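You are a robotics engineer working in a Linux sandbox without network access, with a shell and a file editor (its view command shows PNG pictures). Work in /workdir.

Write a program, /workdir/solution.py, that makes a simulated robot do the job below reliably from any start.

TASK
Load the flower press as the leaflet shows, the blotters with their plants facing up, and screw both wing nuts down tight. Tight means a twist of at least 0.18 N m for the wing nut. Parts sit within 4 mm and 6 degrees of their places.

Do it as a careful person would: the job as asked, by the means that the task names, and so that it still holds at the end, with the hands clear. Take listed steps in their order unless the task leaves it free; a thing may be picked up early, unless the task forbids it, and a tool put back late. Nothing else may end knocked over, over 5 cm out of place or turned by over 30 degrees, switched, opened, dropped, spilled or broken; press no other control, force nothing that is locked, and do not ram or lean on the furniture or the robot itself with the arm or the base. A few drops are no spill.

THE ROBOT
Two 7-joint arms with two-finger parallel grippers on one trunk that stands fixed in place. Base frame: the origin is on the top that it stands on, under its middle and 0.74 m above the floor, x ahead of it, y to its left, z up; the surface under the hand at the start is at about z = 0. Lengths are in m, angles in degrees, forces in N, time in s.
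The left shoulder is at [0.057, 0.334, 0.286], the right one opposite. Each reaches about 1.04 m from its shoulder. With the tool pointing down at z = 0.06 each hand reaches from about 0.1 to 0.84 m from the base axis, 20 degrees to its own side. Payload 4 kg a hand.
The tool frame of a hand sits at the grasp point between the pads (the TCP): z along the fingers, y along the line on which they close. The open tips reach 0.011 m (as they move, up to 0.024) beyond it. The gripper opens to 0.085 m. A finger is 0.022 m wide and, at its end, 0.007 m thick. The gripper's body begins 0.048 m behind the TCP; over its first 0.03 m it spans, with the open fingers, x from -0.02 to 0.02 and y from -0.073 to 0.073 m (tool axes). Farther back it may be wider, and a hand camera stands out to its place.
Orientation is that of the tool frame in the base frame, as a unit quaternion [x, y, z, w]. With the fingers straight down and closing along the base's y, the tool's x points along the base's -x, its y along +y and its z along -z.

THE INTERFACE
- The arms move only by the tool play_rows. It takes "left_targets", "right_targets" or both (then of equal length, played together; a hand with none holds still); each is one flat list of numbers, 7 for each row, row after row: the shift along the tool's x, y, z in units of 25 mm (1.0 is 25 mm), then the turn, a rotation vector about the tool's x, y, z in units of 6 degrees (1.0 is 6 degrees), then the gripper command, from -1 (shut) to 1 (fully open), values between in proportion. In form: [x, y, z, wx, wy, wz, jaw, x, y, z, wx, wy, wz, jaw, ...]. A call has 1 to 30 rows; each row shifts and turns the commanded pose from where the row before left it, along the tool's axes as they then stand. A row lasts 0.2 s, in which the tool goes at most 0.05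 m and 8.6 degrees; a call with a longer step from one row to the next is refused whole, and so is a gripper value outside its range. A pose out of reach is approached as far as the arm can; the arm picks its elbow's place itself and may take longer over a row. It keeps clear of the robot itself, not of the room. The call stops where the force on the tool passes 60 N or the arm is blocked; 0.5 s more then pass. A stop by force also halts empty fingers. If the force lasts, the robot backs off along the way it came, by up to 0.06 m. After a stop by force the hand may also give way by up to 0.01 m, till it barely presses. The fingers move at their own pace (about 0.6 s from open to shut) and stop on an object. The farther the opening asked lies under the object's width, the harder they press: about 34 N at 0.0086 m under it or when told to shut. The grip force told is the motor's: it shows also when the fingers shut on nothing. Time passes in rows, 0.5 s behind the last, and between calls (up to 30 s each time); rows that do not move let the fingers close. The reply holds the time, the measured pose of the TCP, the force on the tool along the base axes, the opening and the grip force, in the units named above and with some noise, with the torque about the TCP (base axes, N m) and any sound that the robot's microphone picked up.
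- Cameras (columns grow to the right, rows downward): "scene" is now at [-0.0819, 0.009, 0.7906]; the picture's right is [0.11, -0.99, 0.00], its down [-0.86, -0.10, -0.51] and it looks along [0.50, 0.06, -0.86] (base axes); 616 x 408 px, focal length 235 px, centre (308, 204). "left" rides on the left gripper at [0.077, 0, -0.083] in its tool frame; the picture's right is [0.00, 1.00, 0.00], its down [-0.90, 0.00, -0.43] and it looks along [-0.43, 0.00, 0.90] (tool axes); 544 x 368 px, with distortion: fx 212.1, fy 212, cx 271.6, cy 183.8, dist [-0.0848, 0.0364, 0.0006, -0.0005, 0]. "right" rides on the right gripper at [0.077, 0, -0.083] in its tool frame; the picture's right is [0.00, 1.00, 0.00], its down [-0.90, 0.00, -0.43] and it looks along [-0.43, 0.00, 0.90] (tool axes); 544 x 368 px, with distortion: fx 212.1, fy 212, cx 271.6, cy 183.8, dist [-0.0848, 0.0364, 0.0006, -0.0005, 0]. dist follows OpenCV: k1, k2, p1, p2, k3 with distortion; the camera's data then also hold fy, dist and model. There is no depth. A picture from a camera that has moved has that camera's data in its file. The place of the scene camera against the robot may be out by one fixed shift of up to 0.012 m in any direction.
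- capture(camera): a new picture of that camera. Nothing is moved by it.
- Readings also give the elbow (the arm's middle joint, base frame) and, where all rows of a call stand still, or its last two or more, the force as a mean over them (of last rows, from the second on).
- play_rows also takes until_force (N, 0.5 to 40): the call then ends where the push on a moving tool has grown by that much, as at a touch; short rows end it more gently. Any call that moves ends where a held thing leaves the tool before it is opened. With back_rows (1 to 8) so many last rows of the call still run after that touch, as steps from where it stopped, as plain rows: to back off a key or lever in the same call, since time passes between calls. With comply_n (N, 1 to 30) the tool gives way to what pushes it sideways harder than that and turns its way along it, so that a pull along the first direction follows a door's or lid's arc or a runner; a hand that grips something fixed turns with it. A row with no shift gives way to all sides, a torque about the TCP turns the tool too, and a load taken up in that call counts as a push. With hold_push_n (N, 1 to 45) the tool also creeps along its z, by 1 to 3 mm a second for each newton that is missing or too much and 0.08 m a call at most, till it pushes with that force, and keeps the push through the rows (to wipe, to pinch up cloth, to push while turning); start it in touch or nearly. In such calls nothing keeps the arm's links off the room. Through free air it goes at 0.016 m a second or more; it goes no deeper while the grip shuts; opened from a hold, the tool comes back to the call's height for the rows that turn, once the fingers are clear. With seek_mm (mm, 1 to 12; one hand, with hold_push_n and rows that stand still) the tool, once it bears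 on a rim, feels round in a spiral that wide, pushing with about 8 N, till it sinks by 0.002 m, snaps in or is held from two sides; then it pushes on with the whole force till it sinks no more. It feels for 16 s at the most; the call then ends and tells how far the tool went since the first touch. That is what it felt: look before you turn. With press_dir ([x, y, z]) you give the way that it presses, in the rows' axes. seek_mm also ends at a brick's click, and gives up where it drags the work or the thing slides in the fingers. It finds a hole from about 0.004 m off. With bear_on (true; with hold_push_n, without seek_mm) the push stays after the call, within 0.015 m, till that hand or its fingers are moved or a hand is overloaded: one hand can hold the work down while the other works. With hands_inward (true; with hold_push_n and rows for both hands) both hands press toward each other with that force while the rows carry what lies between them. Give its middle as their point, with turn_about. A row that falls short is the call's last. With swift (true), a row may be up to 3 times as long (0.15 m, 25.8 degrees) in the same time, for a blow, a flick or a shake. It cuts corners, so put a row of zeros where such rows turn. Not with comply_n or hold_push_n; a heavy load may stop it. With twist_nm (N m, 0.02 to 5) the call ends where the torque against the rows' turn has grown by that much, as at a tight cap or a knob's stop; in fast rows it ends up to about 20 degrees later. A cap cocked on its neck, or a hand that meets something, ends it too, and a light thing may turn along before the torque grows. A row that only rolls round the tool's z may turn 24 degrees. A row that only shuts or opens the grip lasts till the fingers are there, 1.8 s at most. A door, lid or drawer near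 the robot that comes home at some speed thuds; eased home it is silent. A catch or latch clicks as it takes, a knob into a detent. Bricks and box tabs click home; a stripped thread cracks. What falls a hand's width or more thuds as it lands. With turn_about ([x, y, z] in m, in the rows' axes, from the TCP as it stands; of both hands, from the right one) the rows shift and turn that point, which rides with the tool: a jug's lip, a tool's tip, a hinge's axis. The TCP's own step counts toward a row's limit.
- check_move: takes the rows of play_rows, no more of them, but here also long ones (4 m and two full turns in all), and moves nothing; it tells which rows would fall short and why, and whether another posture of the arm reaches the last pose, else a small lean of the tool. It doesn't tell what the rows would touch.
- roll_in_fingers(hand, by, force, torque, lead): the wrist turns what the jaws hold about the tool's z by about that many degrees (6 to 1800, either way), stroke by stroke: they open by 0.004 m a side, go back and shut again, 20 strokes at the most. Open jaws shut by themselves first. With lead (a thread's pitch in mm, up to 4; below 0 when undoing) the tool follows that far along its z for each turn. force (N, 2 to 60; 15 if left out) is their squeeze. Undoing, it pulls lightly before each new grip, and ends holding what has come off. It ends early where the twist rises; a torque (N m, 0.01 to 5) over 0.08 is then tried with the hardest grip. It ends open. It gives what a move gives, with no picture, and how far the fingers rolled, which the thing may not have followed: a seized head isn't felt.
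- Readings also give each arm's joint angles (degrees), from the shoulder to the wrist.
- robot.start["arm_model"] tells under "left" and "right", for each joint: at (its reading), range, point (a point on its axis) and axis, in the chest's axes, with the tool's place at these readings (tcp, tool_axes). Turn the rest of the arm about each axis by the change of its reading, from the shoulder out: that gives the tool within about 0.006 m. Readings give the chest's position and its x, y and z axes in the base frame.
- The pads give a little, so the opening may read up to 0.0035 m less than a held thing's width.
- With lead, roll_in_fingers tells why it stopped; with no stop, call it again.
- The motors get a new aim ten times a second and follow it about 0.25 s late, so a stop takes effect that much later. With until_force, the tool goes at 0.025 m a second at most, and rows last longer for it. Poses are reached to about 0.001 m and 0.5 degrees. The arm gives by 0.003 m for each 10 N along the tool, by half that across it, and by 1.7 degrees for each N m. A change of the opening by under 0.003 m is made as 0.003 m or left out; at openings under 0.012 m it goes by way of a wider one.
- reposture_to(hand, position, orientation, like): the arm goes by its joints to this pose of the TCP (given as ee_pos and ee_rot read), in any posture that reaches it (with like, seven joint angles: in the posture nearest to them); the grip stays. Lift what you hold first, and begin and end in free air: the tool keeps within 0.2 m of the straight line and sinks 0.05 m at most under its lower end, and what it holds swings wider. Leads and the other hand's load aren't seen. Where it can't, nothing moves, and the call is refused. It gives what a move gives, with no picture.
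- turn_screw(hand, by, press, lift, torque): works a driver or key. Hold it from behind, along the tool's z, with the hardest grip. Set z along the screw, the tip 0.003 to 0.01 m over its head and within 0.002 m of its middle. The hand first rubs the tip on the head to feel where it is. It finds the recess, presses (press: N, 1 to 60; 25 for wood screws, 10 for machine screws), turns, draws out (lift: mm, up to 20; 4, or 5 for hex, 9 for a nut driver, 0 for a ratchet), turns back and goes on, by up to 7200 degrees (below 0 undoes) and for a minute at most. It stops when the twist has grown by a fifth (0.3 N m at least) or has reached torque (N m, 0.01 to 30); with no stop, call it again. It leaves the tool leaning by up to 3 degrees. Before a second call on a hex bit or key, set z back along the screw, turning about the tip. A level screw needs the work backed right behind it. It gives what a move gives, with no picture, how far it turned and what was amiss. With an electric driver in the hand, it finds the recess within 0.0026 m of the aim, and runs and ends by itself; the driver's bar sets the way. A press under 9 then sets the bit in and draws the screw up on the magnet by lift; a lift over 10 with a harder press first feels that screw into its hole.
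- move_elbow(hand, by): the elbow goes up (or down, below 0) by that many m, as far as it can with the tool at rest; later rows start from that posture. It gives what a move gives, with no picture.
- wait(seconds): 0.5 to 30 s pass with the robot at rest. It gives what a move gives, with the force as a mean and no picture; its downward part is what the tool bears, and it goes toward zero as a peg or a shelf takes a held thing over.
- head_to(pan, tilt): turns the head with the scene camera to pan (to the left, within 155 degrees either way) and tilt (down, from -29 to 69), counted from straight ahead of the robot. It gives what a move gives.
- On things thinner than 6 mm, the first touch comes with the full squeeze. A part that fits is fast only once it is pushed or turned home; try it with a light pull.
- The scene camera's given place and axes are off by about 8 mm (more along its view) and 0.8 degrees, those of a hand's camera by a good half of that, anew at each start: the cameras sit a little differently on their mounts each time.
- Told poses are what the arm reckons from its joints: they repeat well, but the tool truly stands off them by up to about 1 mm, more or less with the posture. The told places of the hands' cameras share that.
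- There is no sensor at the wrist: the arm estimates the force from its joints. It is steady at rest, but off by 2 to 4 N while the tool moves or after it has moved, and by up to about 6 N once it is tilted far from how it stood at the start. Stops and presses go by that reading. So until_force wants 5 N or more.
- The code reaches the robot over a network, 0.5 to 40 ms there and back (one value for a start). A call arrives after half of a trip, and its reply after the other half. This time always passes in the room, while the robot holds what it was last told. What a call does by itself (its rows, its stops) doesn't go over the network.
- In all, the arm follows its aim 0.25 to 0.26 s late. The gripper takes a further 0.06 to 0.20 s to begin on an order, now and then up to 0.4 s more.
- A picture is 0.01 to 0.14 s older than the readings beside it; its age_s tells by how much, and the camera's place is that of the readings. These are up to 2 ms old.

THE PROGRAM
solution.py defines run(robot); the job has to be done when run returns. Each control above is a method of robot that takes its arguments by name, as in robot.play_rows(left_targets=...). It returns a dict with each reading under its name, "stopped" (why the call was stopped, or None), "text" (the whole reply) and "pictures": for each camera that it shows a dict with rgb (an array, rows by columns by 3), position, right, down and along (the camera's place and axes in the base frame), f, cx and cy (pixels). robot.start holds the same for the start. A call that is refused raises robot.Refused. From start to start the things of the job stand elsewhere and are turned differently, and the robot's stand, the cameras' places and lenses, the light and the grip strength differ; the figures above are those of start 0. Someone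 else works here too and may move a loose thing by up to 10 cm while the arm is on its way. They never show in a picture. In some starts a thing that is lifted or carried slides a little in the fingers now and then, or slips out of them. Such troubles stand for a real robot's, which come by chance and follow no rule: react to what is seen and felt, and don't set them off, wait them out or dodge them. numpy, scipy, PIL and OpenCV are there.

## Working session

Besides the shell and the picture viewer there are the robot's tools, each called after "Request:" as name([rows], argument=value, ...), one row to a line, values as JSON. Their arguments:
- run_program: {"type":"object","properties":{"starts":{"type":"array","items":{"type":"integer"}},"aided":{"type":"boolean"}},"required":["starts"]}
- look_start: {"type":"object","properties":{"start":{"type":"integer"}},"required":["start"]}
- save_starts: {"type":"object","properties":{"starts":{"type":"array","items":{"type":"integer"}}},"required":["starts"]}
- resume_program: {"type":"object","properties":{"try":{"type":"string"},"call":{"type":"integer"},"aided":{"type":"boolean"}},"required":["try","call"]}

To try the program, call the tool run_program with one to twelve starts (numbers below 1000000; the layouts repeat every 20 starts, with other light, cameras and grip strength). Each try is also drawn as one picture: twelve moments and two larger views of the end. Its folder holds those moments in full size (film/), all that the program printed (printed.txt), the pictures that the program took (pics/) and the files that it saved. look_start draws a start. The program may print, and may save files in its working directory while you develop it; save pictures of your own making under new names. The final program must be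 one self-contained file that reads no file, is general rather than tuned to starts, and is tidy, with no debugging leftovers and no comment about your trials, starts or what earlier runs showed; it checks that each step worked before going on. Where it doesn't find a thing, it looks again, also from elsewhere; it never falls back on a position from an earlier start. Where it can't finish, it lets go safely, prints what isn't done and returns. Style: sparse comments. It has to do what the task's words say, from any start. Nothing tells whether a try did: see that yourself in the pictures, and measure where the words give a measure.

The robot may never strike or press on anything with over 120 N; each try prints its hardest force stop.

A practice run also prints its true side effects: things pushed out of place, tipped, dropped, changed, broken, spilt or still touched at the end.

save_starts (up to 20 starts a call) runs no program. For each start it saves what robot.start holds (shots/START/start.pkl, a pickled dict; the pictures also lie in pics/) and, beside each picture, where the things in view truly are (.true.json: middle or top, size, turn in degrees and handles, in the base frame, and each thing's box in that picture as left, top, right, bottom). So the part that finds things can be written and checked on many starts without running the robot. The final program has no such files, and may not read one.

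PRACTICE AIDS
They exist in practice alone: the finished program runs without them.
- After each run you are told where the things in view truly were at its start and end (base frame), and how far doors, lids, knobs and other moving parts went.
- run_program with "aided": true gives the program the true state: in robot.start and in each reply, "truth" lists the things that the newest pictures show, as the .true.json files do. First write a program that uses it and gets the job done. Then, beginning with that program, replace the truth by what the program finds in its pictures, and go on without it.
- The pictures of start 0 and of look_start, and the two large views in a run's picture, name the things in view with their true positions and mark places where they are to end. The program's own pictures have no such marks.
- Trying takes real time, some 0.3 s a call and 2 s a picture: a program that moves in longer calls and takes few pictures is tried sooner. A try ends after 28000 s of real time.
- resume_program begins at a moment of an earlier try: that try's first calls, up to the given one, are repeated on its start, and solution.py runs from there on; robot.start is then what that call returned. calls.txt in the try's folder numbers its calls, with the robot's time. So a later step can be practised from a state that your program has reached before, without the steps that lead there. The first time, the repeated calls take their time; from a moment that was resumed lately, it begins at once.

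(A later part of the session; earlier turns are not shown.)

Request:
run_program(starts=[4000,4001,4002,4003,4004,4005,4006,4007,4008,4009])

```text
start 4000: the program ran to its end; ended at 979 s after 624 calls; force stops 0; side effects: none; picture: runs/062_start4000/film.png
truly, at the start (base frame, m): corrugated card middle [0.56, 0.428, 0.016], turned -137.0 degrees; daisy blotter middle [0.255, 0.029, 0.016], turned -154.0 degrees; corrugated card middle [0.294, -0.052, 0.016], turned -154.0 degrees; fern blotter middle [0.622, 0.362, 0.016], turned -137.0 degrees; corrugated card middle [0.216, 0.11, 0.016], turned -154.0 degrees; press top board middle [0.683, 0.297, 0.02], turned -137.0 degrees; wing nut middle [0.427, 0.434, 0.009], turned 65.0 degrees; wing nut middle [0.413, 0.363, 0.009], turned 84.0 degrees; sheet rest middle [0.255, 0.029, 0.007], turned -154.0 degrees; flower press leaflet middle [0.655, 0.041, 0.133], turned -137.0 degrees; press bottom board middle [0.453, 0.198, 0.032], turned -135.0 degrees; ark mast middle [0.725, 0.795, 0.068], turned -135.0 degrees; sheet rest middle [0.622, 0.362, 0.007], turned -137.0 degrees; six-sided mold tube middle [0.117, -0.088, 0.038], turned -143.0 degrees; round mold tube middle [0.163, -0.191, 0.038], turned -135.0 degrees; mast stand middle [0.725, 0.795, 0.011], turned -135.0 degrees
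truly, at the end (base frame, m): corrugated card middle [0.454, 0.198, 0.033], turned -135.0 degrees; corrugated card middle [0.453, 0.198, 0.019], turned -136.0 degrees; fern blotter middle [0.454, 0.198, 0.029], turned -135.0 degrees; corrugated card middle [0.454, 0.198, 0.026], turned -135.0 degrees; press top board middle [0.454, 0.197, 0.041], turned -135.0 degrees; wing nut middle [0.502, 0.247, 0.056], turned -109.0 degrees; wing nut middle [0.403, 0.149, 0.056], turned -96.0 degrees; candle mold leaflet middle [0.133, -0.494, 0.133], turned -135.0 degrees; wick pin middle [-0.138, -0.491, 0.052], turned -135.0 degrees
A wing nut is down, with a twist of about 0.48 N m.
A wing nut is down, with a twist of about 0.52 N m.
The press is loaded and both wing nuts are tight.

start 4001: the program ran to its end; ended at 979 s after 625 calls; force stops 0; side effects: none; picture: runs/062_start4001/film.png
truly, at the start (base frame, m): corrugated card middle [0.553, 0.426, 0.016], turned -135.0 degrees; daisy blotter middle [0.259, 0.07, 0.016], turned -144.0 degrees; corrugated card middle [0.312, -0.004, 0.016], turned -144.0 degrees; fern blotter middle [0.617, 0.362, 0.016], turned -135.0 degrees; corrugated card middle [0.207, 0.143, 0.016], turned -144.0 degrees; press top board middle [0.432, 0.483, 0.006], turned -167.0 degrees; wing nut middle [0.475, 0.072, 0.009], turned 147.0 degrees; wing nut middle [0.581, 0.205, 0.009], turned -138.0 degrees; sheet rest middle [0.259, 0.07, 0.007], turned -144.0 degrees; flower press leaflet middle [0.653, 0.042, 0.133], turned -137.0 degrees; sheet rest middle [0.617, 0.362, 0.007], turned -135.0 degrees; six-sided mold tube middle [0.117, -0.088, 0.038], turned -143.0 degrees; round mold tube middle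 [0.163, -0.191, 0.038], turned -135.0 degrees; press bottom board middle [0.453, 0.198, 0.032], turned -135.0 degrees
truly, at the end (base frame, m): corrugated card middle [0.453, 0.198, 0.033], turned -135.0 degrees; daisy blotter middle [0.454, 0.198, 0.022], turned -135.0 degrees; corrugated card middle [0.453, 0.198, 0.019], turned -136.0 degrees; fern blotter middle [0.454, 0.197, 0.029], turned -135.0 degrees; corrugated card middle [0.453, 0.197, 0.026], turned -135.0 degrees; press top board middle [0.454, 0.198, 0.041], turned -135.0 degrees; wing nut middle [0.502, 0.247, 0.056], turned 71.0 degrees; wing nut middle [0.403, 0.149, 0.056], turned 92.0 degrees; candle mold leaflet middle [0.133, -0.494, 0.133], turned -135.0 degrees; wick pin middle [-0.138, -0.491, 0.052], turned -135.0 degrees
A wing nut is down, with a twist of about 0.43 N m.
A wing nut is down, with a twist of about 0.51 N m.
The press is loaded and both wing nuts are tight.

start 4002: the program ran to its end; ended at 1100 s after 663 calls; force stops 0; side effects: none; picture: runs/062_start4002/film.png
truly, at the start (base frame, m): corrugated card middle [0.229, 0.233, 0.016], turned -88.0 degrees; daisy blotter middle [0.272, -0.227, 0.016], turned -80.0 degrees; corrugated card middle [0.361, -0.212, 0.016], turned -80.0 degrees; fern blotter middle [0.319, 0.236, 0.016], turned -88.0 degrees; corrugated card middle [0.183, -0.242, 0.016], turned -80.0 degrees; press top board middle [0.39, 0.333, 0.015], turned -59.0 degrees; wing nut middle [0.178, -0.12, 0.009], turned 97.0 degrees; flower press leaflet middle [0.602, 0.01, 0.133], turned -91.0 degrees; press bottom board middle [0.33, 0.01, 0.032], turned -90.0 degrees; sheet rest middle [0.319, 0.236, 0.007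], turned -88.0 degrees; round mold tube middle [0.4, -0.47, 0.038], turned -90.0 degrees; sheet rest middle [0.272, -0.227, 0.007], turned -80.0 degrees; six-sided mold tube middle [0.295, -0.43, 0.038], turned -98.0 degrees; square mold tube middle [0.305, -0.515, 0.038], turned -78.0 degrees
truly, at the end (base frame, m): corrugated card middle [0.33, 0.01, 0.033], turned -91.0 degrees; daisy blotter middle [0.329, 0.012, 0.022], turned -91.0 degrees; corrugated card middle [0.329, 0.01, 0.019], turned -90.0 degrees; fern blotter middle [0.329, 0.011, 0.029], turned -91.0 degrees; corrugated card middle [0.33, 0.012, 0.026], turned -91.0 degrees; press top board middle [0.329, 0.011, 0.041], turned -90.0 degrees; wing nut middle [0.33, 0.08, 0.056], turned -21.0 degrees; wing nut middle [0.33, -0.06, 0.056], turned 42.0 degrees; ark mast middle [0.1, 0.625, 0.068], turned -90.0 degrees; mast stand middle [0.1, 0.625, 0.011], turned -90.0 degrees; purple peg doll middle [-0.03, 0.655, 0.027], turned 180.0 degrees; blue peg doll middle [-0.03, 0.735, 0.027], turned 180.0 degrees; wooden giraffe middle [0.04, 0.867, 0.042], turned -88.0 degrees; wick bar middle [0.225, -0.725, 0.007], turned -87.0 degrees; wooden sheep middle [-0.035, 0.889, 0.02], turned -97.0 degrees; ark leaflet middle [0.394, 0.8, 0.133], turned -90.0 degrees
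A wing nut is down, with a twist of about 0.48 N m.
A wing nut is down, with a twist of about 0.47 N m.
The press is loaded and both wing nuts are tight.

start 4003: the program ran to its end; ended at 1049 s after 657 calls; force stops 0; side effects: none; picture: runs/062_start4003/film.png
truly, at the start (base frame, m): corrugated card middle [0.479, 0.412, 0.016], turned -119.0 degrees; daisy blotter middle [0.243, -0.033, 0.016], turned -135.0 degrees; corrugated card middle [0.307, -0.097, 0.016], turned -135.0 degrees; fern blotter middle [0.558, 0.368, 0.016], turned -119.0 degrees; corrugated card middle [0.18, 0.031, 0.016], turned -135.0 degrees; press top board middle [0.525, 0.113, 0.006], turned -139.0 degrees; wing nut middle [0.317, 0.207, 0.009], turned 9.0 degrees; wing nut middle [0.145, 0.19, 0.009], turned -54.0 degrees; sheet rest middle [0.558, 0.368, 0.007], turned -119.0 degrees; flower press leaflet middle [0.597, -0.035, 0.133], turned -137.0 degrees; sheet rest middle [0.243, -0.033, 0.007], turned -135.0 degrees; press bottom board middle [0.417, 0.163, 0.032], turned -135.0 degrees; ark mast middle [0.689, 0.76, 0.068], turned -135.0 degrees; six-sided mold tube middle [0.081, -0.124, 0.038], turned -143.0 degrees
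truly, at the end (base frame, m): corrugated card middle [0.418, 0.161, 0.033], turned -136.0 degrees; corrugated card middle [0.417, 0.161, 0.019], turned -136.0 degrees; fern blotter middle [0.417, 0.161, 0.029], turned -135.0 degrees; corrugated card middle [0.418, 0.162, 0.026], turned -135.0 degrees; press top board middle [0.418, 0.162, 0.041], turned -135.0 degrees; wing nut middle [0.368, 0.114, 0.056], turned -146.0 degrees; wing nut middle [0.467, 0.212, 0.056], turned 90.0 degrees; candle mold leaflet middle [0.098, -0.529, 0.133], turned -135.0 degrees; wick pin middle [-0.173, -0.527, 0.052], turned -135.0 degrees
A wing nut is down, with a twist of about 0.68 N m.
A wing nut is down, with a twist of about 0.39 N m.
The press is loaded and both wing nuts are tight.

start 4004: the program ran to its end; ended at 975 s after 623 calls; force stops 0; side effects: none; picture: runs/062_start4004/film.png
truly, at the start (base frame, m): corrugated card middle [0.238, 0.283, 0.016], turned -84.0 degrees; daisy blotter middle [0.307, -0.252, 0.016], turned -102.0 degrees; corrugated card middle [0.395, -0.271, 0.016], turned -102.0 degrees; fern blotter middle [0.327, 0.291, 0.016], turned -84.0 degrees; corrugated card middle [0.219, -0.234, 0.016], turned -102.0 degrees; press top board middle [0.396, 0.271, 0.02], turned -75.0 degrees; wing nut middle [0.104, -0.085, 0.009], turned -147.0 degrees; wing nut middle [0.192, -0.037, 0.009], turned 153.0 degrees; flower press leaflet middle [0.591, 0.063, 0.133], turned -89.0 degrees; press bottom board middle [0.33, 0.01, 0.032], turned -90.0 degrees; round mold tube middle [0.4, -0.47, 0.038], turned -90.0 degrees; sheet rest middle [0.307, -0.252, 0.007], turned -102.0 degrees; six-sided mold tube middle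 [0.295, -0.43, 0.038], turned -98.0 degrees; square mold tube middle [0.305, -0.515, 0.038], turned -78.0 degrees; sheet rest middle [0.328, 0.291, 0.007], turned -84.0 degrees
truly, at the end (base frame, m): corrugated card middle [0.33, 0.011, 0.026], turned -91.0 degrees; daisy blotter middle [0.329, 0.011, 0.022], turned -91.0 degrees; corrugated card middle [0.33, 0.011, 0.019], turned -91.0 degrees; fern blotter middle [0.33, 0.011, 0.029], turned -91.0 degrees; corrugated card middle [0.33, 0.012, 0.033], turned -91.0 degrees; press top board middle [0.33, 0.011, 0.041], turned -91.0 degrees; wing nut middle [0.33, 0.08, 0.056], turned 162.0 degrees; wing nut middle [0.33, -0.06, 0.056], turned 51.0 degrees; mast stand middle [0.1, 0.625, 0.011], turned -90.0 degrees; cabin roof middle [0.215, 0.68, 0.027], turned -90.0 degrees; purple peg doll middle [-0.03, 0.655, 0.027], turned 180.0 degrees; blue peg doll middle [-0.03, 0.735, 0.027], turned 180.0 degrees; wooden giraffe middle [0.04, 0.867, 0.042], turned -88.0 degrees; wick bar middle [0.225, -0.725, 0.007], turned -87.0 degrees; ark leaflet middle [0.394, 0.8, 0.133], turned -90.0 degrees; square mold tube middle [0.305, -0.515, 0.038], turned -78.0 degrees
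Setback: the arm does not get to its place
A wing nut is down, with a twist of about 0.61 N m.
A wing nut is down, with a twist of about 0.62 N m.
The press is loaded and both wing nuts are tight.

start 4005: the program ran to its end; ended at 1077 s after 685 calls; force stops 0; side effects: none; picture: runs/062_start4005/film.png
truly, at the start (base frame, m): corrugated card middle [0.227, 0.261, 0.016], turned -83.0 degrees; daisy blotter middle [0.299, -0.253, 0.016], turned -80.0 degrees; corrugated card middle [0.388, -0.238, 0.016], turned -80.0 degrees; fern blotter middle [0.317, 0.272, 0.016], turned -83.0 degrees; corrugated card middle [0.211, -0.268, 0.016], turned -80.0 degrees; press top board middle [0.406, 0.282, 0.02], turned -83.0 degrees; wing nut middle [0.22, -0.004, 0.009], turned 49.0 degrees; wing nut middle [0.431, 0.035, 0.009], turned 131.0 degrees; flower press leaflet middle [0.589, -0.041, 0.133], turned -90.0 degrees; round mold tube middle [0.4, -0.47, 0.038], turned -90.0 degrees; press bottom board middle [0.33, 0.01, 0.032], turned -90.0 degrees; sheet rest middle [0.299, -0.253, 0.007], turned -80.0 degrees; six-sided mold tube middle [0.295, -0.43, 0.038], turned -98.0 degrees; sheet rest middle [0.317, 0.272, 0.007], turned -83.0 degrees; square mold tube middle [0.305, -0.515, 0.038], turned -78.0 degrees
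truly, at the end (base frame, m): corrugated card middle [0.331, 0.01, 0.033], turned -91.0 degrees; daisy blotter middle [0.331, 0.009, 0.022], turned -90.0 degrees; corrugated card middle [0.331, 0.01, 0.019], turned -90.0 degrees; fern blotter middle [0.33, 0.011, 0.029], turned -90.0 degrees; corrugated card middle [0.331, 0.01, 0.026], turned -90.0 degrees; press top board middle [0.33, 0.011, 0.041], turned -91.0 degrees; wing nut middle [0.33, -0.06, 0.056], turned 40.0 degrees; wing nut middle [0.33, 0.08, 0.056], turned 71.0 degrees; mast stand middle [0.1, 0.625, 0.011], turned -90.0 degrees; cabin roof middle [0.215, 0.68, 0.027], turned -90.0 degrees; purple peg doll middle [-0.03, 0.655, 0.027], turned 180.0 degrees; blue peg doll middle [-0.03, 0.735, 0.027], turned 180.0 degrees; wick bar middle [0.225, -0.725, 0.007], turned -87.0 degrees; square mold tube middle [0.305, -0.515, 0.038], turned -78.0 degrees; ark leaflet middle [0.394, 0.8, 0.133], turned -90.0 degrees; six-sided mold tube middle [0.295, -0.43, 0.038], turned -98.0 degrees
Setback: stopped in row 12 (left hand): the held thing left the tool; the commanded pose is now the measured one
A wing nut is down, with a twist of about 0.79 N m.
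A wing nut is down, with a twist of about 0.67 N m.
The press is loaded and both wing nuts are tight.

start 4006: the program ran to its end; ended at 970 s after 604 calls; force stops 0; side effects: none; picture: runs/062_start4006/film.png
truly, at the start (base frame, m): corrugated card middle [0.51, 0.415, 0.016], turned -121.0 degrees; daisy blotter middle [0.218, -0.005, 0.016], turned -145.0 degrees; corrugated card middle [0.269, -0.079, 0.016], turned -145.0 degrees; fern blotter middle [0.587, 0.369, 0.016], turned -121.0 degrees; corrugated card middle [0.167, 0.069, 0.016], turned -145.0 degrees; press top board middle [0.664, 0.322, 0.02], turned -121.0 degrees; wing nut middle [0.488, 0.093, 0.009], turned 93.0 degrees; wing nut middle [0.564, 0.168, 0.009], turned -94.0 degrees; press bottom board middle [0.417, 0.163, 0.032], turned -135.0 degrees; sheet rest middle [0.587, 0.369, 0.007], turned -121.0 degrees; flower press leaflet middle [0.635, 0.015, 0.133], turned -138.0 degrees; sheet rest middle [0.218, -0.005, 0.007], turned -145.0 degrees; six-sided mold tube middle [0.081, -0.124, 0.038], turned -143.0 degrees; round mold tube middle [0.127, -0.226, 0.038], turned -135.0 degrees
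truly, at the end (base frame, m): corrugated card middle [0.416, 0.162, 0.033], turned -135.0 degrees; corrugated card middle [0.416, 0.163, 0.019], turned -135.0 degrees; corrugated card middle [0.416, 0.163, 0.026], turned -135.0 degrees; press top board middle [0.416, 0.163, 0.041], turned -135.0 degrees; wing nut middle [0.466, 0.212, 0.056], turned 97.0 degrees; wing nut middle [0.367, 0.113, 0.056], turned -103.0 degrees; candle mold leaflet middle [0.098, -0.529, 0.133], turned -135.0 degrees; wick pin middle [-0.173, -0.527, 0.052], turned -135.0 degrees
A wing nut is down, with a twist of about 0.45 N m.
A wing nut is down, with a twist of about 0.56 N m.
The press is loaded and both wing nuts are tight.

start 4007: the program ran to its end; ended at 951 s after 613 calls; force stops 0; side effects: none; picture: runs/062_start4007/film.png
truly, at the start (base frame, m): corrugated card middle [0.169, 0.312, 0.016], turned -80.0 degrees; daisy blotter middle [0.337, -0.156, 0.016], turned -109.0 degrees; corrugated card middle [0.422, -0.186, 0.016], turned -109.0 degrees; fern blotter middle [0.257, 0.328, 0.016], turned -80.0 degrees; corrugated card middle [0.252, -0.126, 0.016], turned -109.0 degrees; press top board middle [0.346, 0.344, 0.02], turned -80.0 degrees; wing nut middle [0.193, 0.09, 0.009], turned -67.0 degrees; wing nut middle [0.246, 0.074, 0.009], turned 76.0 degrees; flower press leaflet middle [0.592, 0.121, 0.133], turned -91.0 degrees; sheet rest middle [0.337, -0.156, 0.007], turned -109.0 degrees; press bottom board middle [0.33, 0.11, 0.032], turned -90.0 degrees; sheet rest middle [0.257, 0.328, 0.007], turned -80.0 degrees; round mold tube middle [0.4, -0.37, 0.038], turned -90.0 degrees; six-sided mold tube middle [0.295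, -0.33, 0.038], turned -98.0 degrees
truly, at the end (base frame, m): corrugated card middle [0.329, 0.111, 0.033], turned -90.0 degrees; daisy blotter middle [0.329, 0.11, 0.022], turned -90.0 degrees; corrugated card middle [0.329, 0.11, 0.019], turned -90.0 degrees; fern blotter middle [0.329, 0.11, 0.029], turned -90.0 degrees; corrugated card middle [0.33, 0.11, 0.026], turned -90.0 degrees; press top board middle [0.329, 0.111, 0.041], turned -90.0 degrees; wing nut middle [0.33, 0.04, 0.056], turned -135.0 degrees; wing nut middle [0.33, 0.18, 0.056], turned 76.0 degrees; ark mast middle [0.1, 0.725, 0.068], turned -90.0 degrees; mast stand middle [0.1, 0.725, 0.011], turned -90.0 degrees; purple peg doll middle [-0.03, 0.755, 0.027], turned -180.0 degrees; cabin roof middle [0.215, 0.78, 0.027], turned -90.0 degrees; wick bar middle [0.225, -0.625, 0.007], turned -87.0 degrees; ark leaflet middle [0.394, 0.9, 0.133], turned -90.0 degrees
A wing nut is down, with a twist of about 0.49 N m.
A wing nut is down, with a twist of about 0.44 N m.
The press is loaded and both wing nuts are tight.

start 4008: the program ran to its end; ended at 975 s after 630 calls; force stops 0; side effects: none; picture: runs/062_start4008/film.png
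truly, at the start (base frame, m): corrugated card middle [0.495, 0.478, 0.016], turned -124.0 degrees; daisy blotter middle [0.21, 0.117, 0.016], turned -164.0 degrees; corrugated card middle [0.234, 0.03, 0.016], turned -164.0 degrees; fern blotter middle [0.57, 0.428, 0.016], turned -124.0 degrees; corrugated card middle [0.185, 0.204, 0.016], turned -164.0 degrees; press top board middle [0.645, 0.378, 0.02], turned -124.0 degrees; wing nut middle [0.571, 0.186, 0.009], turned -112.0 degrees; wing nut middle [0.545, 0.115, 0.009], turned -164.0 degrees; press bottom board middle [0.453, 0.198, 0.032], turned -135.0 degrees; sheet rest middle [0.21, 0.117, 0.007], turned -164.0 degrees; sheet rest middle [0.57, 0.428, 0.007], turned -124.0 degrees; flower press leaflet middle [0.663, 0.04, 0.133], turned -136.0 degrees; six-sided mold tube middle [0.117, -0.088, 0.038], turned -143.0 degrees; round mold tube middle [0.163, -0.191, 0.038], turned -135.0 degrees; mast stand middle [0.725, 0.795, 0.011], turned -135.0 degrees; square mold tube middle [0.064, -0.156, 0.038], turned -123.0 degrees
truly, at the end (base frame, m): corrugated card middle [0.453, 0.196, 0.033], turned -135.0 degrees; corrugated card middle [0.453, 0.197, 0.026], turned -135.0 degrees; corrugated card middle [0.453, 0.198, 0.019], turned -135.0 degrees; press top board middle [0.453, 0.197, 0.041], turned -135.0 degrees; wing nut middle [0.403, 0.148, 0.056], turned 89.0 degrees; wing nut middle [0.502, 0.247, 0.056], turned 105.0 degrees; candle mold leaflet middle [0.133, -0.494, 0.133], turned -135.0 degrees; wick pin middle [-0.138, -0.491, 0.052], turned -135.0 degrees
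A wing nut is down, with a twist of about 0.58 N m.
A wing nut is down, with a twist of about 0.48 N m.
The press is loaded and both wing nuts are tight.

start 4009: the program ran to its end; ended at 960 s after 608 calls; force stops 0; side effects: none; picture: runs/062_start4009/film.png
truly, at the start (base frame, m): corrugated card middle [0.535, 0.418, 0.016], turned -129.0 degrees; daisy blotter middle [0.182, 0.036, 0.016], turned -156.0 degrees; corrugated card middle [0.219, -0.046, 0.016], turned -156.0 degrees; fern blotter middle [0.605, 0.361, 0.016], turned -129.0 degrees; corrugated card middle [0.145, 0.118, 0.016], turned -156.0 degrees; press top board middle [0.8, 0.221, 0.006], turned -43.0 degrees; wing nut middle [0.415, 0.295, 0.009], turned 62.0 degrees; wing nut middle [0.479, 0.066, 0.009], turned -153.0 degrees; flower press leaflet middle [0.6, -0.039, 0.133], turned -136.0 degrees; press bottom board middle [0.417, 0.163, 0.032], turned -135.0 degrees; sheet rest middle [0.182, 0.036, 0.007], turned -156.0 degrees; sheet rest middle [0.605, 0.361, 0.007], turned -129.0 degrees; six-sided mold tube middle [0.081, -0.124, 0.038], turned -143.0 degrees; mast stand middle [0.689, 0.76, 0.011], turned -135.0 degrees
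truly, at the end (base frame, m): corrugated card middle [0.417, 0.163, 0.033], turned -135.0 degrees; daisy blotter middle [0.418, 0.164, 0.022], turned -136.0 degrees; corrugated card middle [0.418, 0.163, 0.026], turned -136.0 degrees; fern blotter middle [0.417, 0.163, 0.029], turned -136.0 degrees; corrugated card middle [0.418, 0.164, 0.019], turned -135.0 degrees; press top board middle [0.417, 0.163, 0.041], turned 45.0 degrees; wing nut middle [0.368, 0.114, 0.056], turned -128.0 degrees; wing nut middle [0.467, 0.212, 0.056], turned 83.0 degrees; candle mold leaflet middle [0.098, -0.529, 0.133], turned -135.0 degrees; wick pin middle [-0.173, -0.527, 0.052], turned -135.0 degrees
A wing nut is down, with a twist of about 0.51 N m.
A wing nut is down, with a twist of about 0.58 N m.
The press is loaded and both wing nuts are tight.
```

Request:
run_program(starts=[4010,4011,4012,4013,4014,4015,4016,4017,4018,4019])

```text
start 4010: the program ran to its end; ended at 1410 s after 971 calls; force stops 0; side effects: none; picture: runs/063_start4010/film.png
truly, at the start (base frame, m): corrugated card middle [0.189, 0.721, 0.016], turned -97.0 degrees; daisy blotter middle [0.24, 0.199, 0.016], turned -83.0 degrees; corrugated card middle [0.329, 0.21, 0.016], turned -83.0 degrees; fern blotter middle [0.278, 0.71, 0.016], turned -97.0 degrees; corrugated card middle [0.15, 0.187, 0.016], turned -83.0 degrees; press top board middle [0.446, 0.727, 0.016], turned 166.0 degrees; wing nut middle [0.224, 0.33, 0.009], turned 17.0 degrees; wing nut middle [0.125, 0.563, 0.009], turned 165.0 degrees; round mold tube middle [0.35, -0.02, 0.038], turned -90.0 degrees; sheet rest middle [0.278, 0.71, 0.007], turned -97.0 degrees; six-sided mold tube middle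 [0.245, 0.02, 0.038], turned -98.0 degrees; square mold tube middle [0.255, -0.065, 0.038], turned -78.0 degrees; sheet rest middle [0.24, 0.199, 0.007], turned -83.0 degrees; ark mast middle [0.05, 1.075, 0.068], turned -90.0 degrees; candle mold leaflet middle [0.544, -0.255, 0.133], turned -90.0 degrees; press bottom board middle [0.28, 0.46, 0.032], turned -90.0 degrees
truly, at the end (base frame, m): corrugated card middle [0.281, 0.459, 0.033], turned -91.0 degrees; daisy blotter middle [0.28, 0.46, 0.022], turned 89.0 degrees; corrugated card middle [0.281, 0.46, 0.019], turned 89.0 degrees; fern blotter middle [0.28, 0.459, 0.029], turned -91.0 degrees; corrugated card middle [0.28, 0.459, 0.026], turned 89.0 degrees; press top board middle [0.281, 0.459, 0.041], turned -91.0 degrees; wing nut middle [0.28, 0.39, 0.056], turned -52.0 degrees; wing nut middle [0.268, 0.525, 0.059], turned -122.0 degrees; sheet rest middle [0.278, 0.709, 0.007], turned -97.0 degrees; press bottom board middle [0.28, 0.46, 0.032], turned -90.0 degrees
A wing nut is down, with a twist of about 0.40 N m.
Setback: the wing nut slipped out of the fingers
Setback: no wing nut is to be seen within reach
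Setback: no wing nut is to be seen within reach
Setback: no wing nut is to be seen within reach
Setback: no wing nut is to be seen within reach
Setback: no wing nut is to be seen within reach
Not done: screw down the second wing nut

start 4011: the program ran to its end; ended at 1049 s after 665 calls; force stops 0; side effects: none; picture: runs/063_start4011/film.png
truly, at the start (base frame, m): corrugated card middle [0.179, 0.273, 0.016], turned -88.0 degrees; daisy blotter middle [0.151, -0.157, 0.016], turned -91.0 degrees; corrugated card middle [0.241, -0.158, 0.016], turned -91.0 degrees; fern blotter middle [0.269, 0.275, 0.016], turned -88.0 degrees; corrugated card middle [0.061, -0.155, 0.016], turned -91.0 degrees; press top board middle [0.359, 0.278, 0.02], turned -88.0 degrees; wing nut middle [0.051, 0.163, 0.009], turned 108.0 degrees; wing nut middle [0.166, 0.068, 0.009], turned 2.0 degrees; flower press leaflet middle [0.538, 0.049, 0.133], turned -86.0 degrees; sheet rest middle [0.269, 0.275, 0.007], turned -88.0 degrees; press bottom board middle [0.28, 0.06, 0.032], turned -90.0 degrees; sheet rest middle [0.151, -0.157, 0.007], turned -91.0 degrees
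truly, at the end (base frame, m): corrugated card middle [0.281, 0.059, 0.033], turned -91.0 degrees; daisy blotter middle [0.279, 0.058, 0.022], turned -91.0 degrees; corrugated card middle [0.281, 0.059, 0.019], turned -90.0 degrees; fern blotter middle [0.28, 0.059, 0.029], turned -91.0 degrees; corrugated card middle [0.279, 0.06, 0.026], turned -91.0 degrees; press top board middle [0.281, 0.059, 0.041], turned -90.0 degrees; wing nut middle [0.28, 0.13, 0.056], turned -24.0 degrees; wing nut middle [0.28, -0.01, 0.056], turned -32.0 degrees; ark mast middle [0.05, 0.675, 0.068], turned -90.0 degrees; cabin roof middle [0.165, 0.73, 0.027], turned -90.0 degrees; mast stand middle [0.05, 0.675, 0.011], turned -90.0 degrees; wick bar middle [0.175, -0.675, 0.007], turned -87.0 degrees; purple peg doll middle [-0.08, 0.705, 0.027], turned 180.0 degrees; blue peg doll middle [-0.08, 0.785, 0.027], turned 180.0 degrees; ark leaflet middle [0.344, 0.85, 0.133], turned -90.0 degrees; wooden giraffe middle [-0.01, 0.918, 0.042], turned -88.0 degrees
A wing nut is down, with a twist of about 0.59 N m.
A wing nut is down, with a twist of about 0.76 N m.
The press is loaded and both wing nuts are tight.

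start 4012: the program ran to its end; ended at 1006 s after 622 calls; force stops 0; side effects: none; picture: runs/063_start4012/film.png
truly, at the start (base frame, m): corrugated card middle [0.241, 0.301, 0.016], turned -98.0 degrees; daisy blotter middle [0.299, -0.251, 0.016], turned -102.0 degrees; corrugated card middle [0.387, -0.27, 0.016], turned -102.0 degrees; fern blotter middle [0.33, 0.289, 0.016], turned -98.0 degrees; corrugated card middle [0.211, -0.233, 0.016], turned -102.0 degrees; press top board middle [0.168, 0.035, 0.006], turned -131.0 degrees; wing nut middle [0.441, 0.06, 0.009], turned 11.0 degrees; wing nut middle [0.149, 0.208, 0.009], turned -146.0 degrees; flower press leaflet middle [0.582, 0.007, 0.133], turned -89.0 degrees; sheet rest middle [0.33, 0.289, 0.007], turned -98.0 degrees; press bottom board middle [0.33, 0.01, 0.032], turned -90.0 degrees; sheet rest middle [0.299, -0.251, 0.007], turned -102.0 degrees; round mold tube middle [0.4, -0.47, 0.038], turned -90.0 degrees; six-sided mold tube middle [0.295, -0.43, 0.038], turned -98.0 degrees; square mold tube middle [0.305, -0.515, 0.038], turned -78.0 degrees
truly, at the end (base frame, m): corrugated card middle [0.33, 0.012, 0.033], turned -90.0 degrees; daisy blotter middle [0.331, 0.011, 0.022], turned -90.0 degrees; corrugated card middle [0.331, 0.011, 0.019], turned -90.0 degrees; fern blotter middle [0.331, 0.012, 0.029], turned 90.0 degrees; corrugated card middle [0.331, 0.012, 0.026], turned -90.0 degrees; press top board middle [0.331, 0.012, 0.041], turned -90.0 degrees; wing nut middle [0.33, 0.08, 0.056], turned -31.0 degrees; wing nut middle [0.33, -0.06, 0.056], turned 119.0 degrees; mast stand middle [0.1, 0.625, 0.011], turned -90.0 degrees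; cabin roof middle [0.215, 0.68, 0.027], turned -90.0 degrees; purple peg doll middle [-0.03, 0.655, 0.027], turned 180.0 degrees; blue peg doll middle [-0.03, 0.735, 0.027], turned 180.0 degrees; wooden giraffe middle [0.04, 0.867, 0.042], turned -88.0 degrees; wick bar middle [0.225, -0.725, 0.007], turned -87.0 degrees; ark leaflet middle [0.394, 0.8, 0.133], turned -90.0 degrees; square mold tube middle [0.305, -0.515, 0.038], turned -78.0 degrees
A wing nut is down, with a twist of about 0.37 N m.
A wing nut is down, with a twist of about 0.65 N m.
The press is loaded and both wing nuts are tight.

start 4013: the program ran to its end; ended at 1030 s after 641 calls; force stops 0; side effects: none; picture: runs/063_start4013/film.png
truly, at the start (base frame, m): corrugated card middle [0.547, 0.406, 0.016], turned -123.0 degrees; daisy blotter middle [0.252, -0.008, 0.016], turned -142.0 degrees; corrugated card middle [0.307, -0.079, 0.016], turned -142.0 degrees; fern blotter middle [0.622, 0.356, 0.016], turned -123.0 degrees; corrugated card middle [0.197, 0.063, 0.016], turned -142.0 degrees; press top board middle [0.508, 0.11, 0.006], turned -119.0 degrees; wing nut middle [0.415, -0.013, 0.009], turned -146.0 degrees; sheet rest middle [0.252, -0.008, 0.007], turned -142.0 degrees; flower press leaflet middle [0.604, -0.024, 0.133], turned -135.0 degrees; press bottom board middle [0.417, 0.163, 0.032], turned -135.0 degrees; sheet rest middle [0.622, 0.356, 0.007], turned -123.0 degrees; six-sided mold tube middle [0.081, -0.124, 0.038], turned -143.0 degrees; round mold tube middle [0.127, -0.226, 0.038], turned -135.0 degrees; square mold tube middle [0.028, -0.191, 0.038], turned -123.0 degrees
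truly, at the end (base frame, m): corrugated card middle [0.416, 0.161, 0.033], turned -136.0 degrees; corrugated card middle [0.416, 0.162, 0.019], turned -135.0 degrees; fern blotter middle [0.416, 0.162, 0.029], turned -135.0 degrees; corrugated card middle [0.417, 0.161, 0.026], turned -135.0 degrees; press top board middle [0.417, 0.161, 0.041], turned -135.0 degrees; wing nut middle [0.367, 0.113, 0.056], turned 118.0 degrees; candle mold leaflet middle [0.098, -0.529, 0.133], turned -135.0 degrees; wick pin middle [-0.173, -0.527, 0.052], turned -135.0 degrees
A wing nut is down, with a twist of about 0.58 N m.
A wing nut is down, with a twist of about 0.50 N m.
The press is loaded and both wing nuts are tight.

start 4014: the program ran to its end; ended at 885 s after 565 calls; force stops 0; side effects: none; picture: runs/063_start4014/film.png
truly, at the start (base frame, m): corrugated card middle [0.585, 0.502, 0.016], turned -111.0 degrees; daisy blotter middle [0.306, 0.109, 0.016], turned -129.0 degrees; corrugated card middle [0.375, 0.052, 0.016], turned -129.0 degrees; fern blotter middle [0.669, 0.47, 0.016], turned -111.0 degrees; corrugated card middle [0.236, 0.166, 0.016], turned -129.0 degrees; press top board middle [0.389, 0.538, 0.006], turned 81.0 degrees; wing nut middle [0.347, 0.336, 0.009], turned -78.0 degrees; wing nut middle [0.55, 0.142, 0.009], turned 139.0 degrees; sheet rest middle [0.306, 0.109, 0.007], turned -129.0 degrees; six-sided mold tube middle [0.187, -0.018, 0.038], turned -143.0 degrees; round mold tube middle [0.233, -0.12, 0.038], turned -135.0 degrees; flower press leaflet middle [0.645, 0.019, 0.133], turned -136.0 degrees; sheet rest middle [0.669, 0.47, 0.007], turned -111.0 degrees; square mold tube middle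 [0.134, -0.085, 0.038], turned -123.0 degrees; press bottom board middle [0.523, 0.269, 0.032], turned -135.0 degrees
truly, at the end (base frame, m): corrugated card middle [0.524, 0.268, 0.033], turned -135.0 degrees; daisy blotter middle [0.523, 0.268, 0.022], turned -136.0 degrees; corrugated card middle [0.523, 0.268, 0.019], turned -136.0 degrees; fern blotter middle [0.524, 0.268, 0.029], turned -135.0 degrees; corrugated card middle [0.523, 0.269, 0.026], turned -135.0 degrees; press top board middle [0.523, 0.268, 0.041], turned 45.0 degrees; wing nut middle [0.474, 0.22, 0.056], turned -108.0 degrees; wing nut middle [0.573, 0.319, 0.056], turned 67.0 degrees; candle mold leaflet middle [0.204, -0.423, 0.133], turned -135.0 degrees; wick pin middle [-0.067, -0.421, 0.052], turned -135.0 degrees
A wing nut is down, with a twist of about 0.70 N m.
A wing nut is down, with a twist of about 0.82 N m.
The press is loaded and both wing nuts are tight.

start 4015: the program ran to its end; ended at 947 s after 593 calls; force stops 0; side effects: none; picture: runs/063_start4015/film.png
truly, at the start (base frame, m): corrugated card middle [0.264, 0.697, 0.016], turned -101.0 degrees; daisy blotter middle [0.205, 0.168, 0.016], turned -92.0 degrees; corrugated card middle [0.295, 0.164, 0.016], turned -92.0 degrees; fern blotter middle [0.352, 0.68, 0.016], turned -101.0 degrees; corrugated card middle [0.115, 0.171, 0.016], turned -92.0 degrees; press top board middle [0.441, 0.662, 0.02], turned -101.0 degrees; wing nut middle [0.377, 0.439, 0.009], turned -83.0 degrees; wing nut middle [0.407, 0.374, 0.009], turned -100.0 degrees; round mold tube middle [0.35, -0.07, 0.038], turned -90.0 degrees; six-sided mold tube middle [0.245, -0.03, 0.038], turned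 -98.0 degrees; sheet rest middle [0.352, 0.68, 0.007], turned -101.0 degrees; square mold tube middle [0.255, -0.115, 0.038], turned -78.0 degrees; flower press leaflet middle [0.54, 0.34, 0.133], turned -88.0 degrees; sheet rest middle [0.205, 0.168, 0.007], turned -92.0 degrees; press bottom board middle [0.28, 0.41, 0.032], turned -90.0 degrees
truly, at the end (base frame, m): corrugated card middle [0.279, 0.41, 0.033], turned -90.0 degrees; daisy blotter middle [0.279, 0.411, 0.022], turned 90.0 degrees; fern blotter middle [0.279, 0.41, 0.029], turned -90.0 degrees; corrugated card middle [0.279, 0.41, 0.026], turned 90.0 degrees; press top board middle [0.279, 0.41, 0.041], turned -90.0 degrees; wing nut middle [0.28, 0.34, 0.056], turned 107.0 degrees; wing nut middle [0.28, 0.48, 0.056], turned 131.0 degrees; sheet rest middle [0.352, 0.68, 0.007], turned -101.0 degrees; ark mast middle [0.05, 1.025, 0.068], turned -90.0 degrees; wick pin middle [0.35, -0.495, 0.052], turned -90.0 degrees
A wing nut is down, with a twist of about 0.27 N m.
A wing nut is down, with a twist of about 0.37 N m.
The press is loaded and both wing nuts are tight.

start 4016: the program ran to its end; ended at 1010 s after 660 calls; force stops 0; side effects: none; picture: runs/063_start4016/film.png
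truly, at the start (base frame, m): corrugated card middle [0.586, 0.51, 0.016], turned -117.0 degrees; daisy blotter middle [0.333, 0.09, 0.016], turned -129.0 degrees; corrugated card middle [0.403, 0.033, 0.016], turned -129.0 degrees; fern blotter middle [0.666, 0.469, 0.016], turned -117.0 degrees; corrugated card middle [0.263, 0.146, 0.016], turned -129.0 degrees; press top board middle [0.548, 0.626, 0.006], turned -140.0 degrees; wing nut middle [0.387, 0.313, 0.009], turned -163.0 degrees; wing nut middle [0.507, 0.121, 0.009], turned 67.0 degrees; sheet rest middle [0.333, 0.09, 0.007], turned -129.0 degrees; six-sided mold tube middle [0.187, -0.018, 0.038], turned -143.0 degrees; round mold tube middle [0.233, -0.12, 0.038], turned -135.0 degrees; square mold tube middle [0.134, -0.085, 0.038], turned -123.0 degrees; flower press leaflet middle [0.703, 0.099, 0.133], turned -134.0 degrees; press bottom board middle [0.523, 0.269, 0.032], turned -135.0 degrees; sheet rest middle [0.666, 0.469, 0.007], turned -117.0 degrees
truly, at the end (base frame, m): corrugated card middle [0.523, 0.267, 0.033], turned -136.0 degrees; daisy blotter middle [0.522, 0.268, 0.022], turned -135.0 degrees; corrugated card middle [0.523, 0.269, 0.019], turned -135.0 degrees; fern blotter middle [0.523, 0.268, 0.029], turned -135.0 degrees; corrugated card middle [0.522, 0.268, 0.026], turned -135.0 degrees; press top board middle [0.522, 0.268, 0.041], turned -136.0 degrees; wing nut middle [0.573, 0.318, 0.056], turned 79.0 degrees; wing nut middle [0.473, 0.219, 0.056], turned 64.0 degrees; candle mold leaflet middle [0.204, -0.423, 0.133], turned -135.0 degrees; wick pin middle [-0.067, -0.421, 0.052], turned -135.0 degrees
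A wing nut is down, with a twist of about 0.55 N m.
A wing nut is down, with a twist of about 0.66 N m.
The press is loaded and both wing nuts are tight.

start 4017: the program ran to its end; ended at 987 s after 609 calls; force stops 0; side effects: none; picture: runs/063_start4017/film.png
truly, at the start (base frame, m): corrugated card middle [0.198, 0.298, 0.016], turned -98.0 degrees; daisy blotter middle [0.302, -0.248, 0.016], turned -75.0 degrees; corrugated card middle [0.39, -0.225, 0.016], turned -75.0 degrees; fern blotter middle [0.287, 0.285, 0.016], turned -98.0 degrees; corrugated card middle [0.215, -0.271, 0.016], turned -75.0 degrees; press top board middle [0.377, 0.273, 0.02], turned -98.0 degrees; wing nut middle [0.43, 0.073, 0.009], turned -93.0 degrees; wing nut middle [0.212, 0.089, 0.009], turned -173.0 degrees; sheet rest middle [0.287, 0.285, 0.007], turned -98.0 degrees; flower press leaflet middle [0.588, -0.035, 0.133], turned -87.0 degrees; press bottom board middle [0.33, 0.01, 0.032], turned -90.0 degrees; sheet rest middle [0.302, -0.248, 0.007], turned -75.0 degrees; round mold tube middle [0.4, -0.47, 0.038], turned -90.0 degrees; six-sided mold tube middle [0.295, -0.43, 0.038], turned -98.0 degrees; square mold tube middle [0.305, -0.515, 0.038], turned -78.0 degrees
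truly, at the end (base frame, m): corrugated card middle [0.33, 0.008, 0.033], turned -91.0 degrees; daisy blotter middle [0.33, 0.008, 0.022], turned -90.0 degrees; corrugated card middle [0.33, 0.009, 0.019], turned -90.0 degrees; fern blotter middle [0.33, 0.009, 0.029], turned -91.0 degrees; corrugated card middle [0.33, 0.01, 0.026], turned -90.0 degrees; press top board middle [0.33, 0.008, 0.041], turned -90.0 degrees; wing nut middle [0.33, 0.08, 0.056], turned 144.0 degrees; wing nut middle [0.33, -0.06, 0.056], turned 160.0 degrees; ark mast middle [0.1, 0.625, 0.068], turned -90.0 degrees; mast stand middle [0.1, 0.625, 0.011], turned -90.0 degrees; cabin roof middle [0.215, 0.68, 0.027], turned -90.0 degrees; purple peg doll middle [-0.03, 0.655, 0.027], turned 180.0 degrees; wick bar middle [0.225, -0.725, 0.007], turned -87.0 degrees; ark leaflet middle [0.394, 0.8, 0.133], turned -90.0 degrees; square mold tube middle [0.305, -0.515, 0.038], turned -78.0 degrees; six-sided mold tube middle [0.295, -0.43, 0.038], turned -98.0 degrees
A wing nut is down, with a twist of about 0.49 N m.
A wing nut is down, with a twist of about 0.83 N m.
The press is loaded and both wing nuts are tight.

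start 4018: the program ran to its end; ended at 1027 s after 632 calls; force stops 0; side effects: none; picture: runs/063_start4018/film.png
truly, at the start (base frame, m): corrugated card middle [0.222, 0.303, 0.016], turned -101.0 degrees; daisy blotter middle [0.334, -0.251, 0.016], turned -91.0 degrees; corrugated card middle [0.424, -0.253, 0.016], turned -91.0 degrees; fern blotter middle [0.311, 0.286, 0.016], turned -101.0 degrees; corrugated card middle [0.244, -0.249, 0.016], turned -91.0 degrees; press top board middle [0.451, 0.318, 0.017], turned 152.0 degrees; wing nut middle [0.464, -0.033, 0.009], turned 72.0 degrees; wing nut middle [0.179, -0.096, 0.009], turned 2.0 degrees; sheet rest middle [0.334, -0.251, 0.007], turned -91.0 degrees; flower press leaflet middle [0.598, -0.017, 0.133], turned -89.0 degrees; round mold tube middle [0.4, -0.47, 0.038], turned -90.0 degrees; press bottom board middle [0.33, 0.01, 0.032], turned -90.0 degrees; six-sided mold tube middle [0.295, -0.43, 0.038], turned -98.0 degrees; sheet rest middle [0.311, 0.286, 0.007], turned -101.0 degrees; square mold tube middle [0.305, -0.515, 0.038], turned -78.0 degrees
truly, at the end (base frame, m): corrugated card middle [0.329, 0.011, 0.033], turned -90.0 degrees; daisy blotter middle [0.329, 0.01, 0.022], turned -90.0 degrees; corrugated card middle [0.329, 0.011, 0.019], turned -90.0 degrees; fern blotter middle [0.33, 0.012, 0.029], turned 89.0 degrees; corrugated card middle [0.329, 0.012, 0.026], turned -91.0 degrees; press top board middle [0.329, 0.011, 0.041], turned 90.0 degrees; wing nut middle [0.33, -0.06, 0.056], turned 31.0 degrees; wing nut middle [0.33, 0.08, 0.056], turned -125.0 degrees; ark mast middle [0.1, 0.625, 0.068], turned -90.0 degrees;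 mast stand middle [0.1, 0.625, 0.011], turned -90.0 degrees; cabin roof middle [0.215, 0.68, 0.027], turned -90.0 degrees; purple peg doll middle [-0.03, 0.655, 0.027], turned -180.0 degrees; blue peg doll middle [-0.03, 0.735, 0.027], turned -180.0 degrees; wooden giraffe middle [0.04, 0.868, 0.042], turned -88.0 degrees; wick bar middle [0.225, -0.725, 0.007], turned -87.0 degrees; ark leaflet middle [0.394, 0.8, 0.133], turned -90.0 degrees
Setback: the card slipped out of the fingers
A wing nut is down, with a twist of about 0.64 N m.
A wing nut is down, with a twist of about 0.32 N m.
The press is loaded and both wing nuts are tight.

start 4019: the program ran to its end; ended at 992 s after 610 calls; force stops 0; side effects: none; picture: runs/063_start4019/film.png
truly, at the start (base frame, m): corrugated card middle [0.198, 0.246, 0.016], turned -87.0 degrees; daisy blotter middle [0.272, -0.241, 0.016], turned -111.0 degrees; corrugated card middle [0.356, -0.274, 0.016], turned -111.0 degrees; fern blotter middle [0.287, 0.251, 0.016], turned -87.0 degrees; corrugated card middle [0.188, -0.209, 0.016], turned -111.0 degrees; press top board middle [0.411, 0.233, 0.02], turned -79.0 degrees; wing nut middle [0.446, 0.109, 0.009], turned -152.0 degrees; wing nut middle [0.428, -0.049, 0.009], turned 134.0 degrees; flower press leaflet middle [0.588, 0.004, 0.133], turned -89.0 degrees; sheet rest middle [0.272, -0.241, 0.007], turned -111.0 degrees; press bottom board middle [0.33, 0.01, 0.032], turned -90.0 degrees; sheet rest middle [0.287, 0.251, 0.007], turned -87.0 degrees; six-sided mold tube middle [0.295, -0.43, 0.038], turned -98.0 degrees; round mold tube middle [0.4, -0.47, 0.038], turned -90.0 degrees; square mold tube middle [0.305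, -0.515, 0.038], turned -78.0 degrees
truly, at the end (base frame, m): corrugated card middle [0.33, 0.009, 0.026], turned -90.0 degrees; daisy blotter middle [0.329, 0.01, 0.022], turned -91.0 degrees; corrugated card middle [0.329, 0.01, 0.019], turned -91.0 degrees; fern blotter middle [0.33, 0.009, 0.029], turned -90.0 degrees; corrugated card middle [0.33, 0.011, 0.033], turned -91.0 degrees; press top board middle [0.33, 0.011, 0.041], turned -91.0 degrees; wing nut middle [0.33, -0.06, 0.056], turned -123.0 degrees; wing nut middle [0.33, 0.08, 0.056], turned 83.0 degrees; mast stand middle [0.1, 0.625, 0.011], turned -90.0 degrees; cabin roof middle [0.215, 0.68, 0.027], turned -90.0 degrees; purple peg doll middle [-0.03, 0.655, 0.027], turned -180.0 degrees; blue peg doll middle [-0.03, 0.735, 0.027], turned -180.0 degrees; wick bar middle [0.225, -0.725, 0.007], turned -87.0 degrees; ark leaflet middle [0.394, 0.8, 0.133], turned -90.0 degrees; square mold tube middle [0.305, -0.515, 0.038], turned -78.0 degrees; six-sided mold tube middle [0.295, -0.43, 0.038], turned -98.0 degrees
A wing nut is down, with a twist of about 0.49 N m.
A wing nut is down, with a twist of about 0.59 N m.
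The press is loaded and both wing nuts are tight.
```

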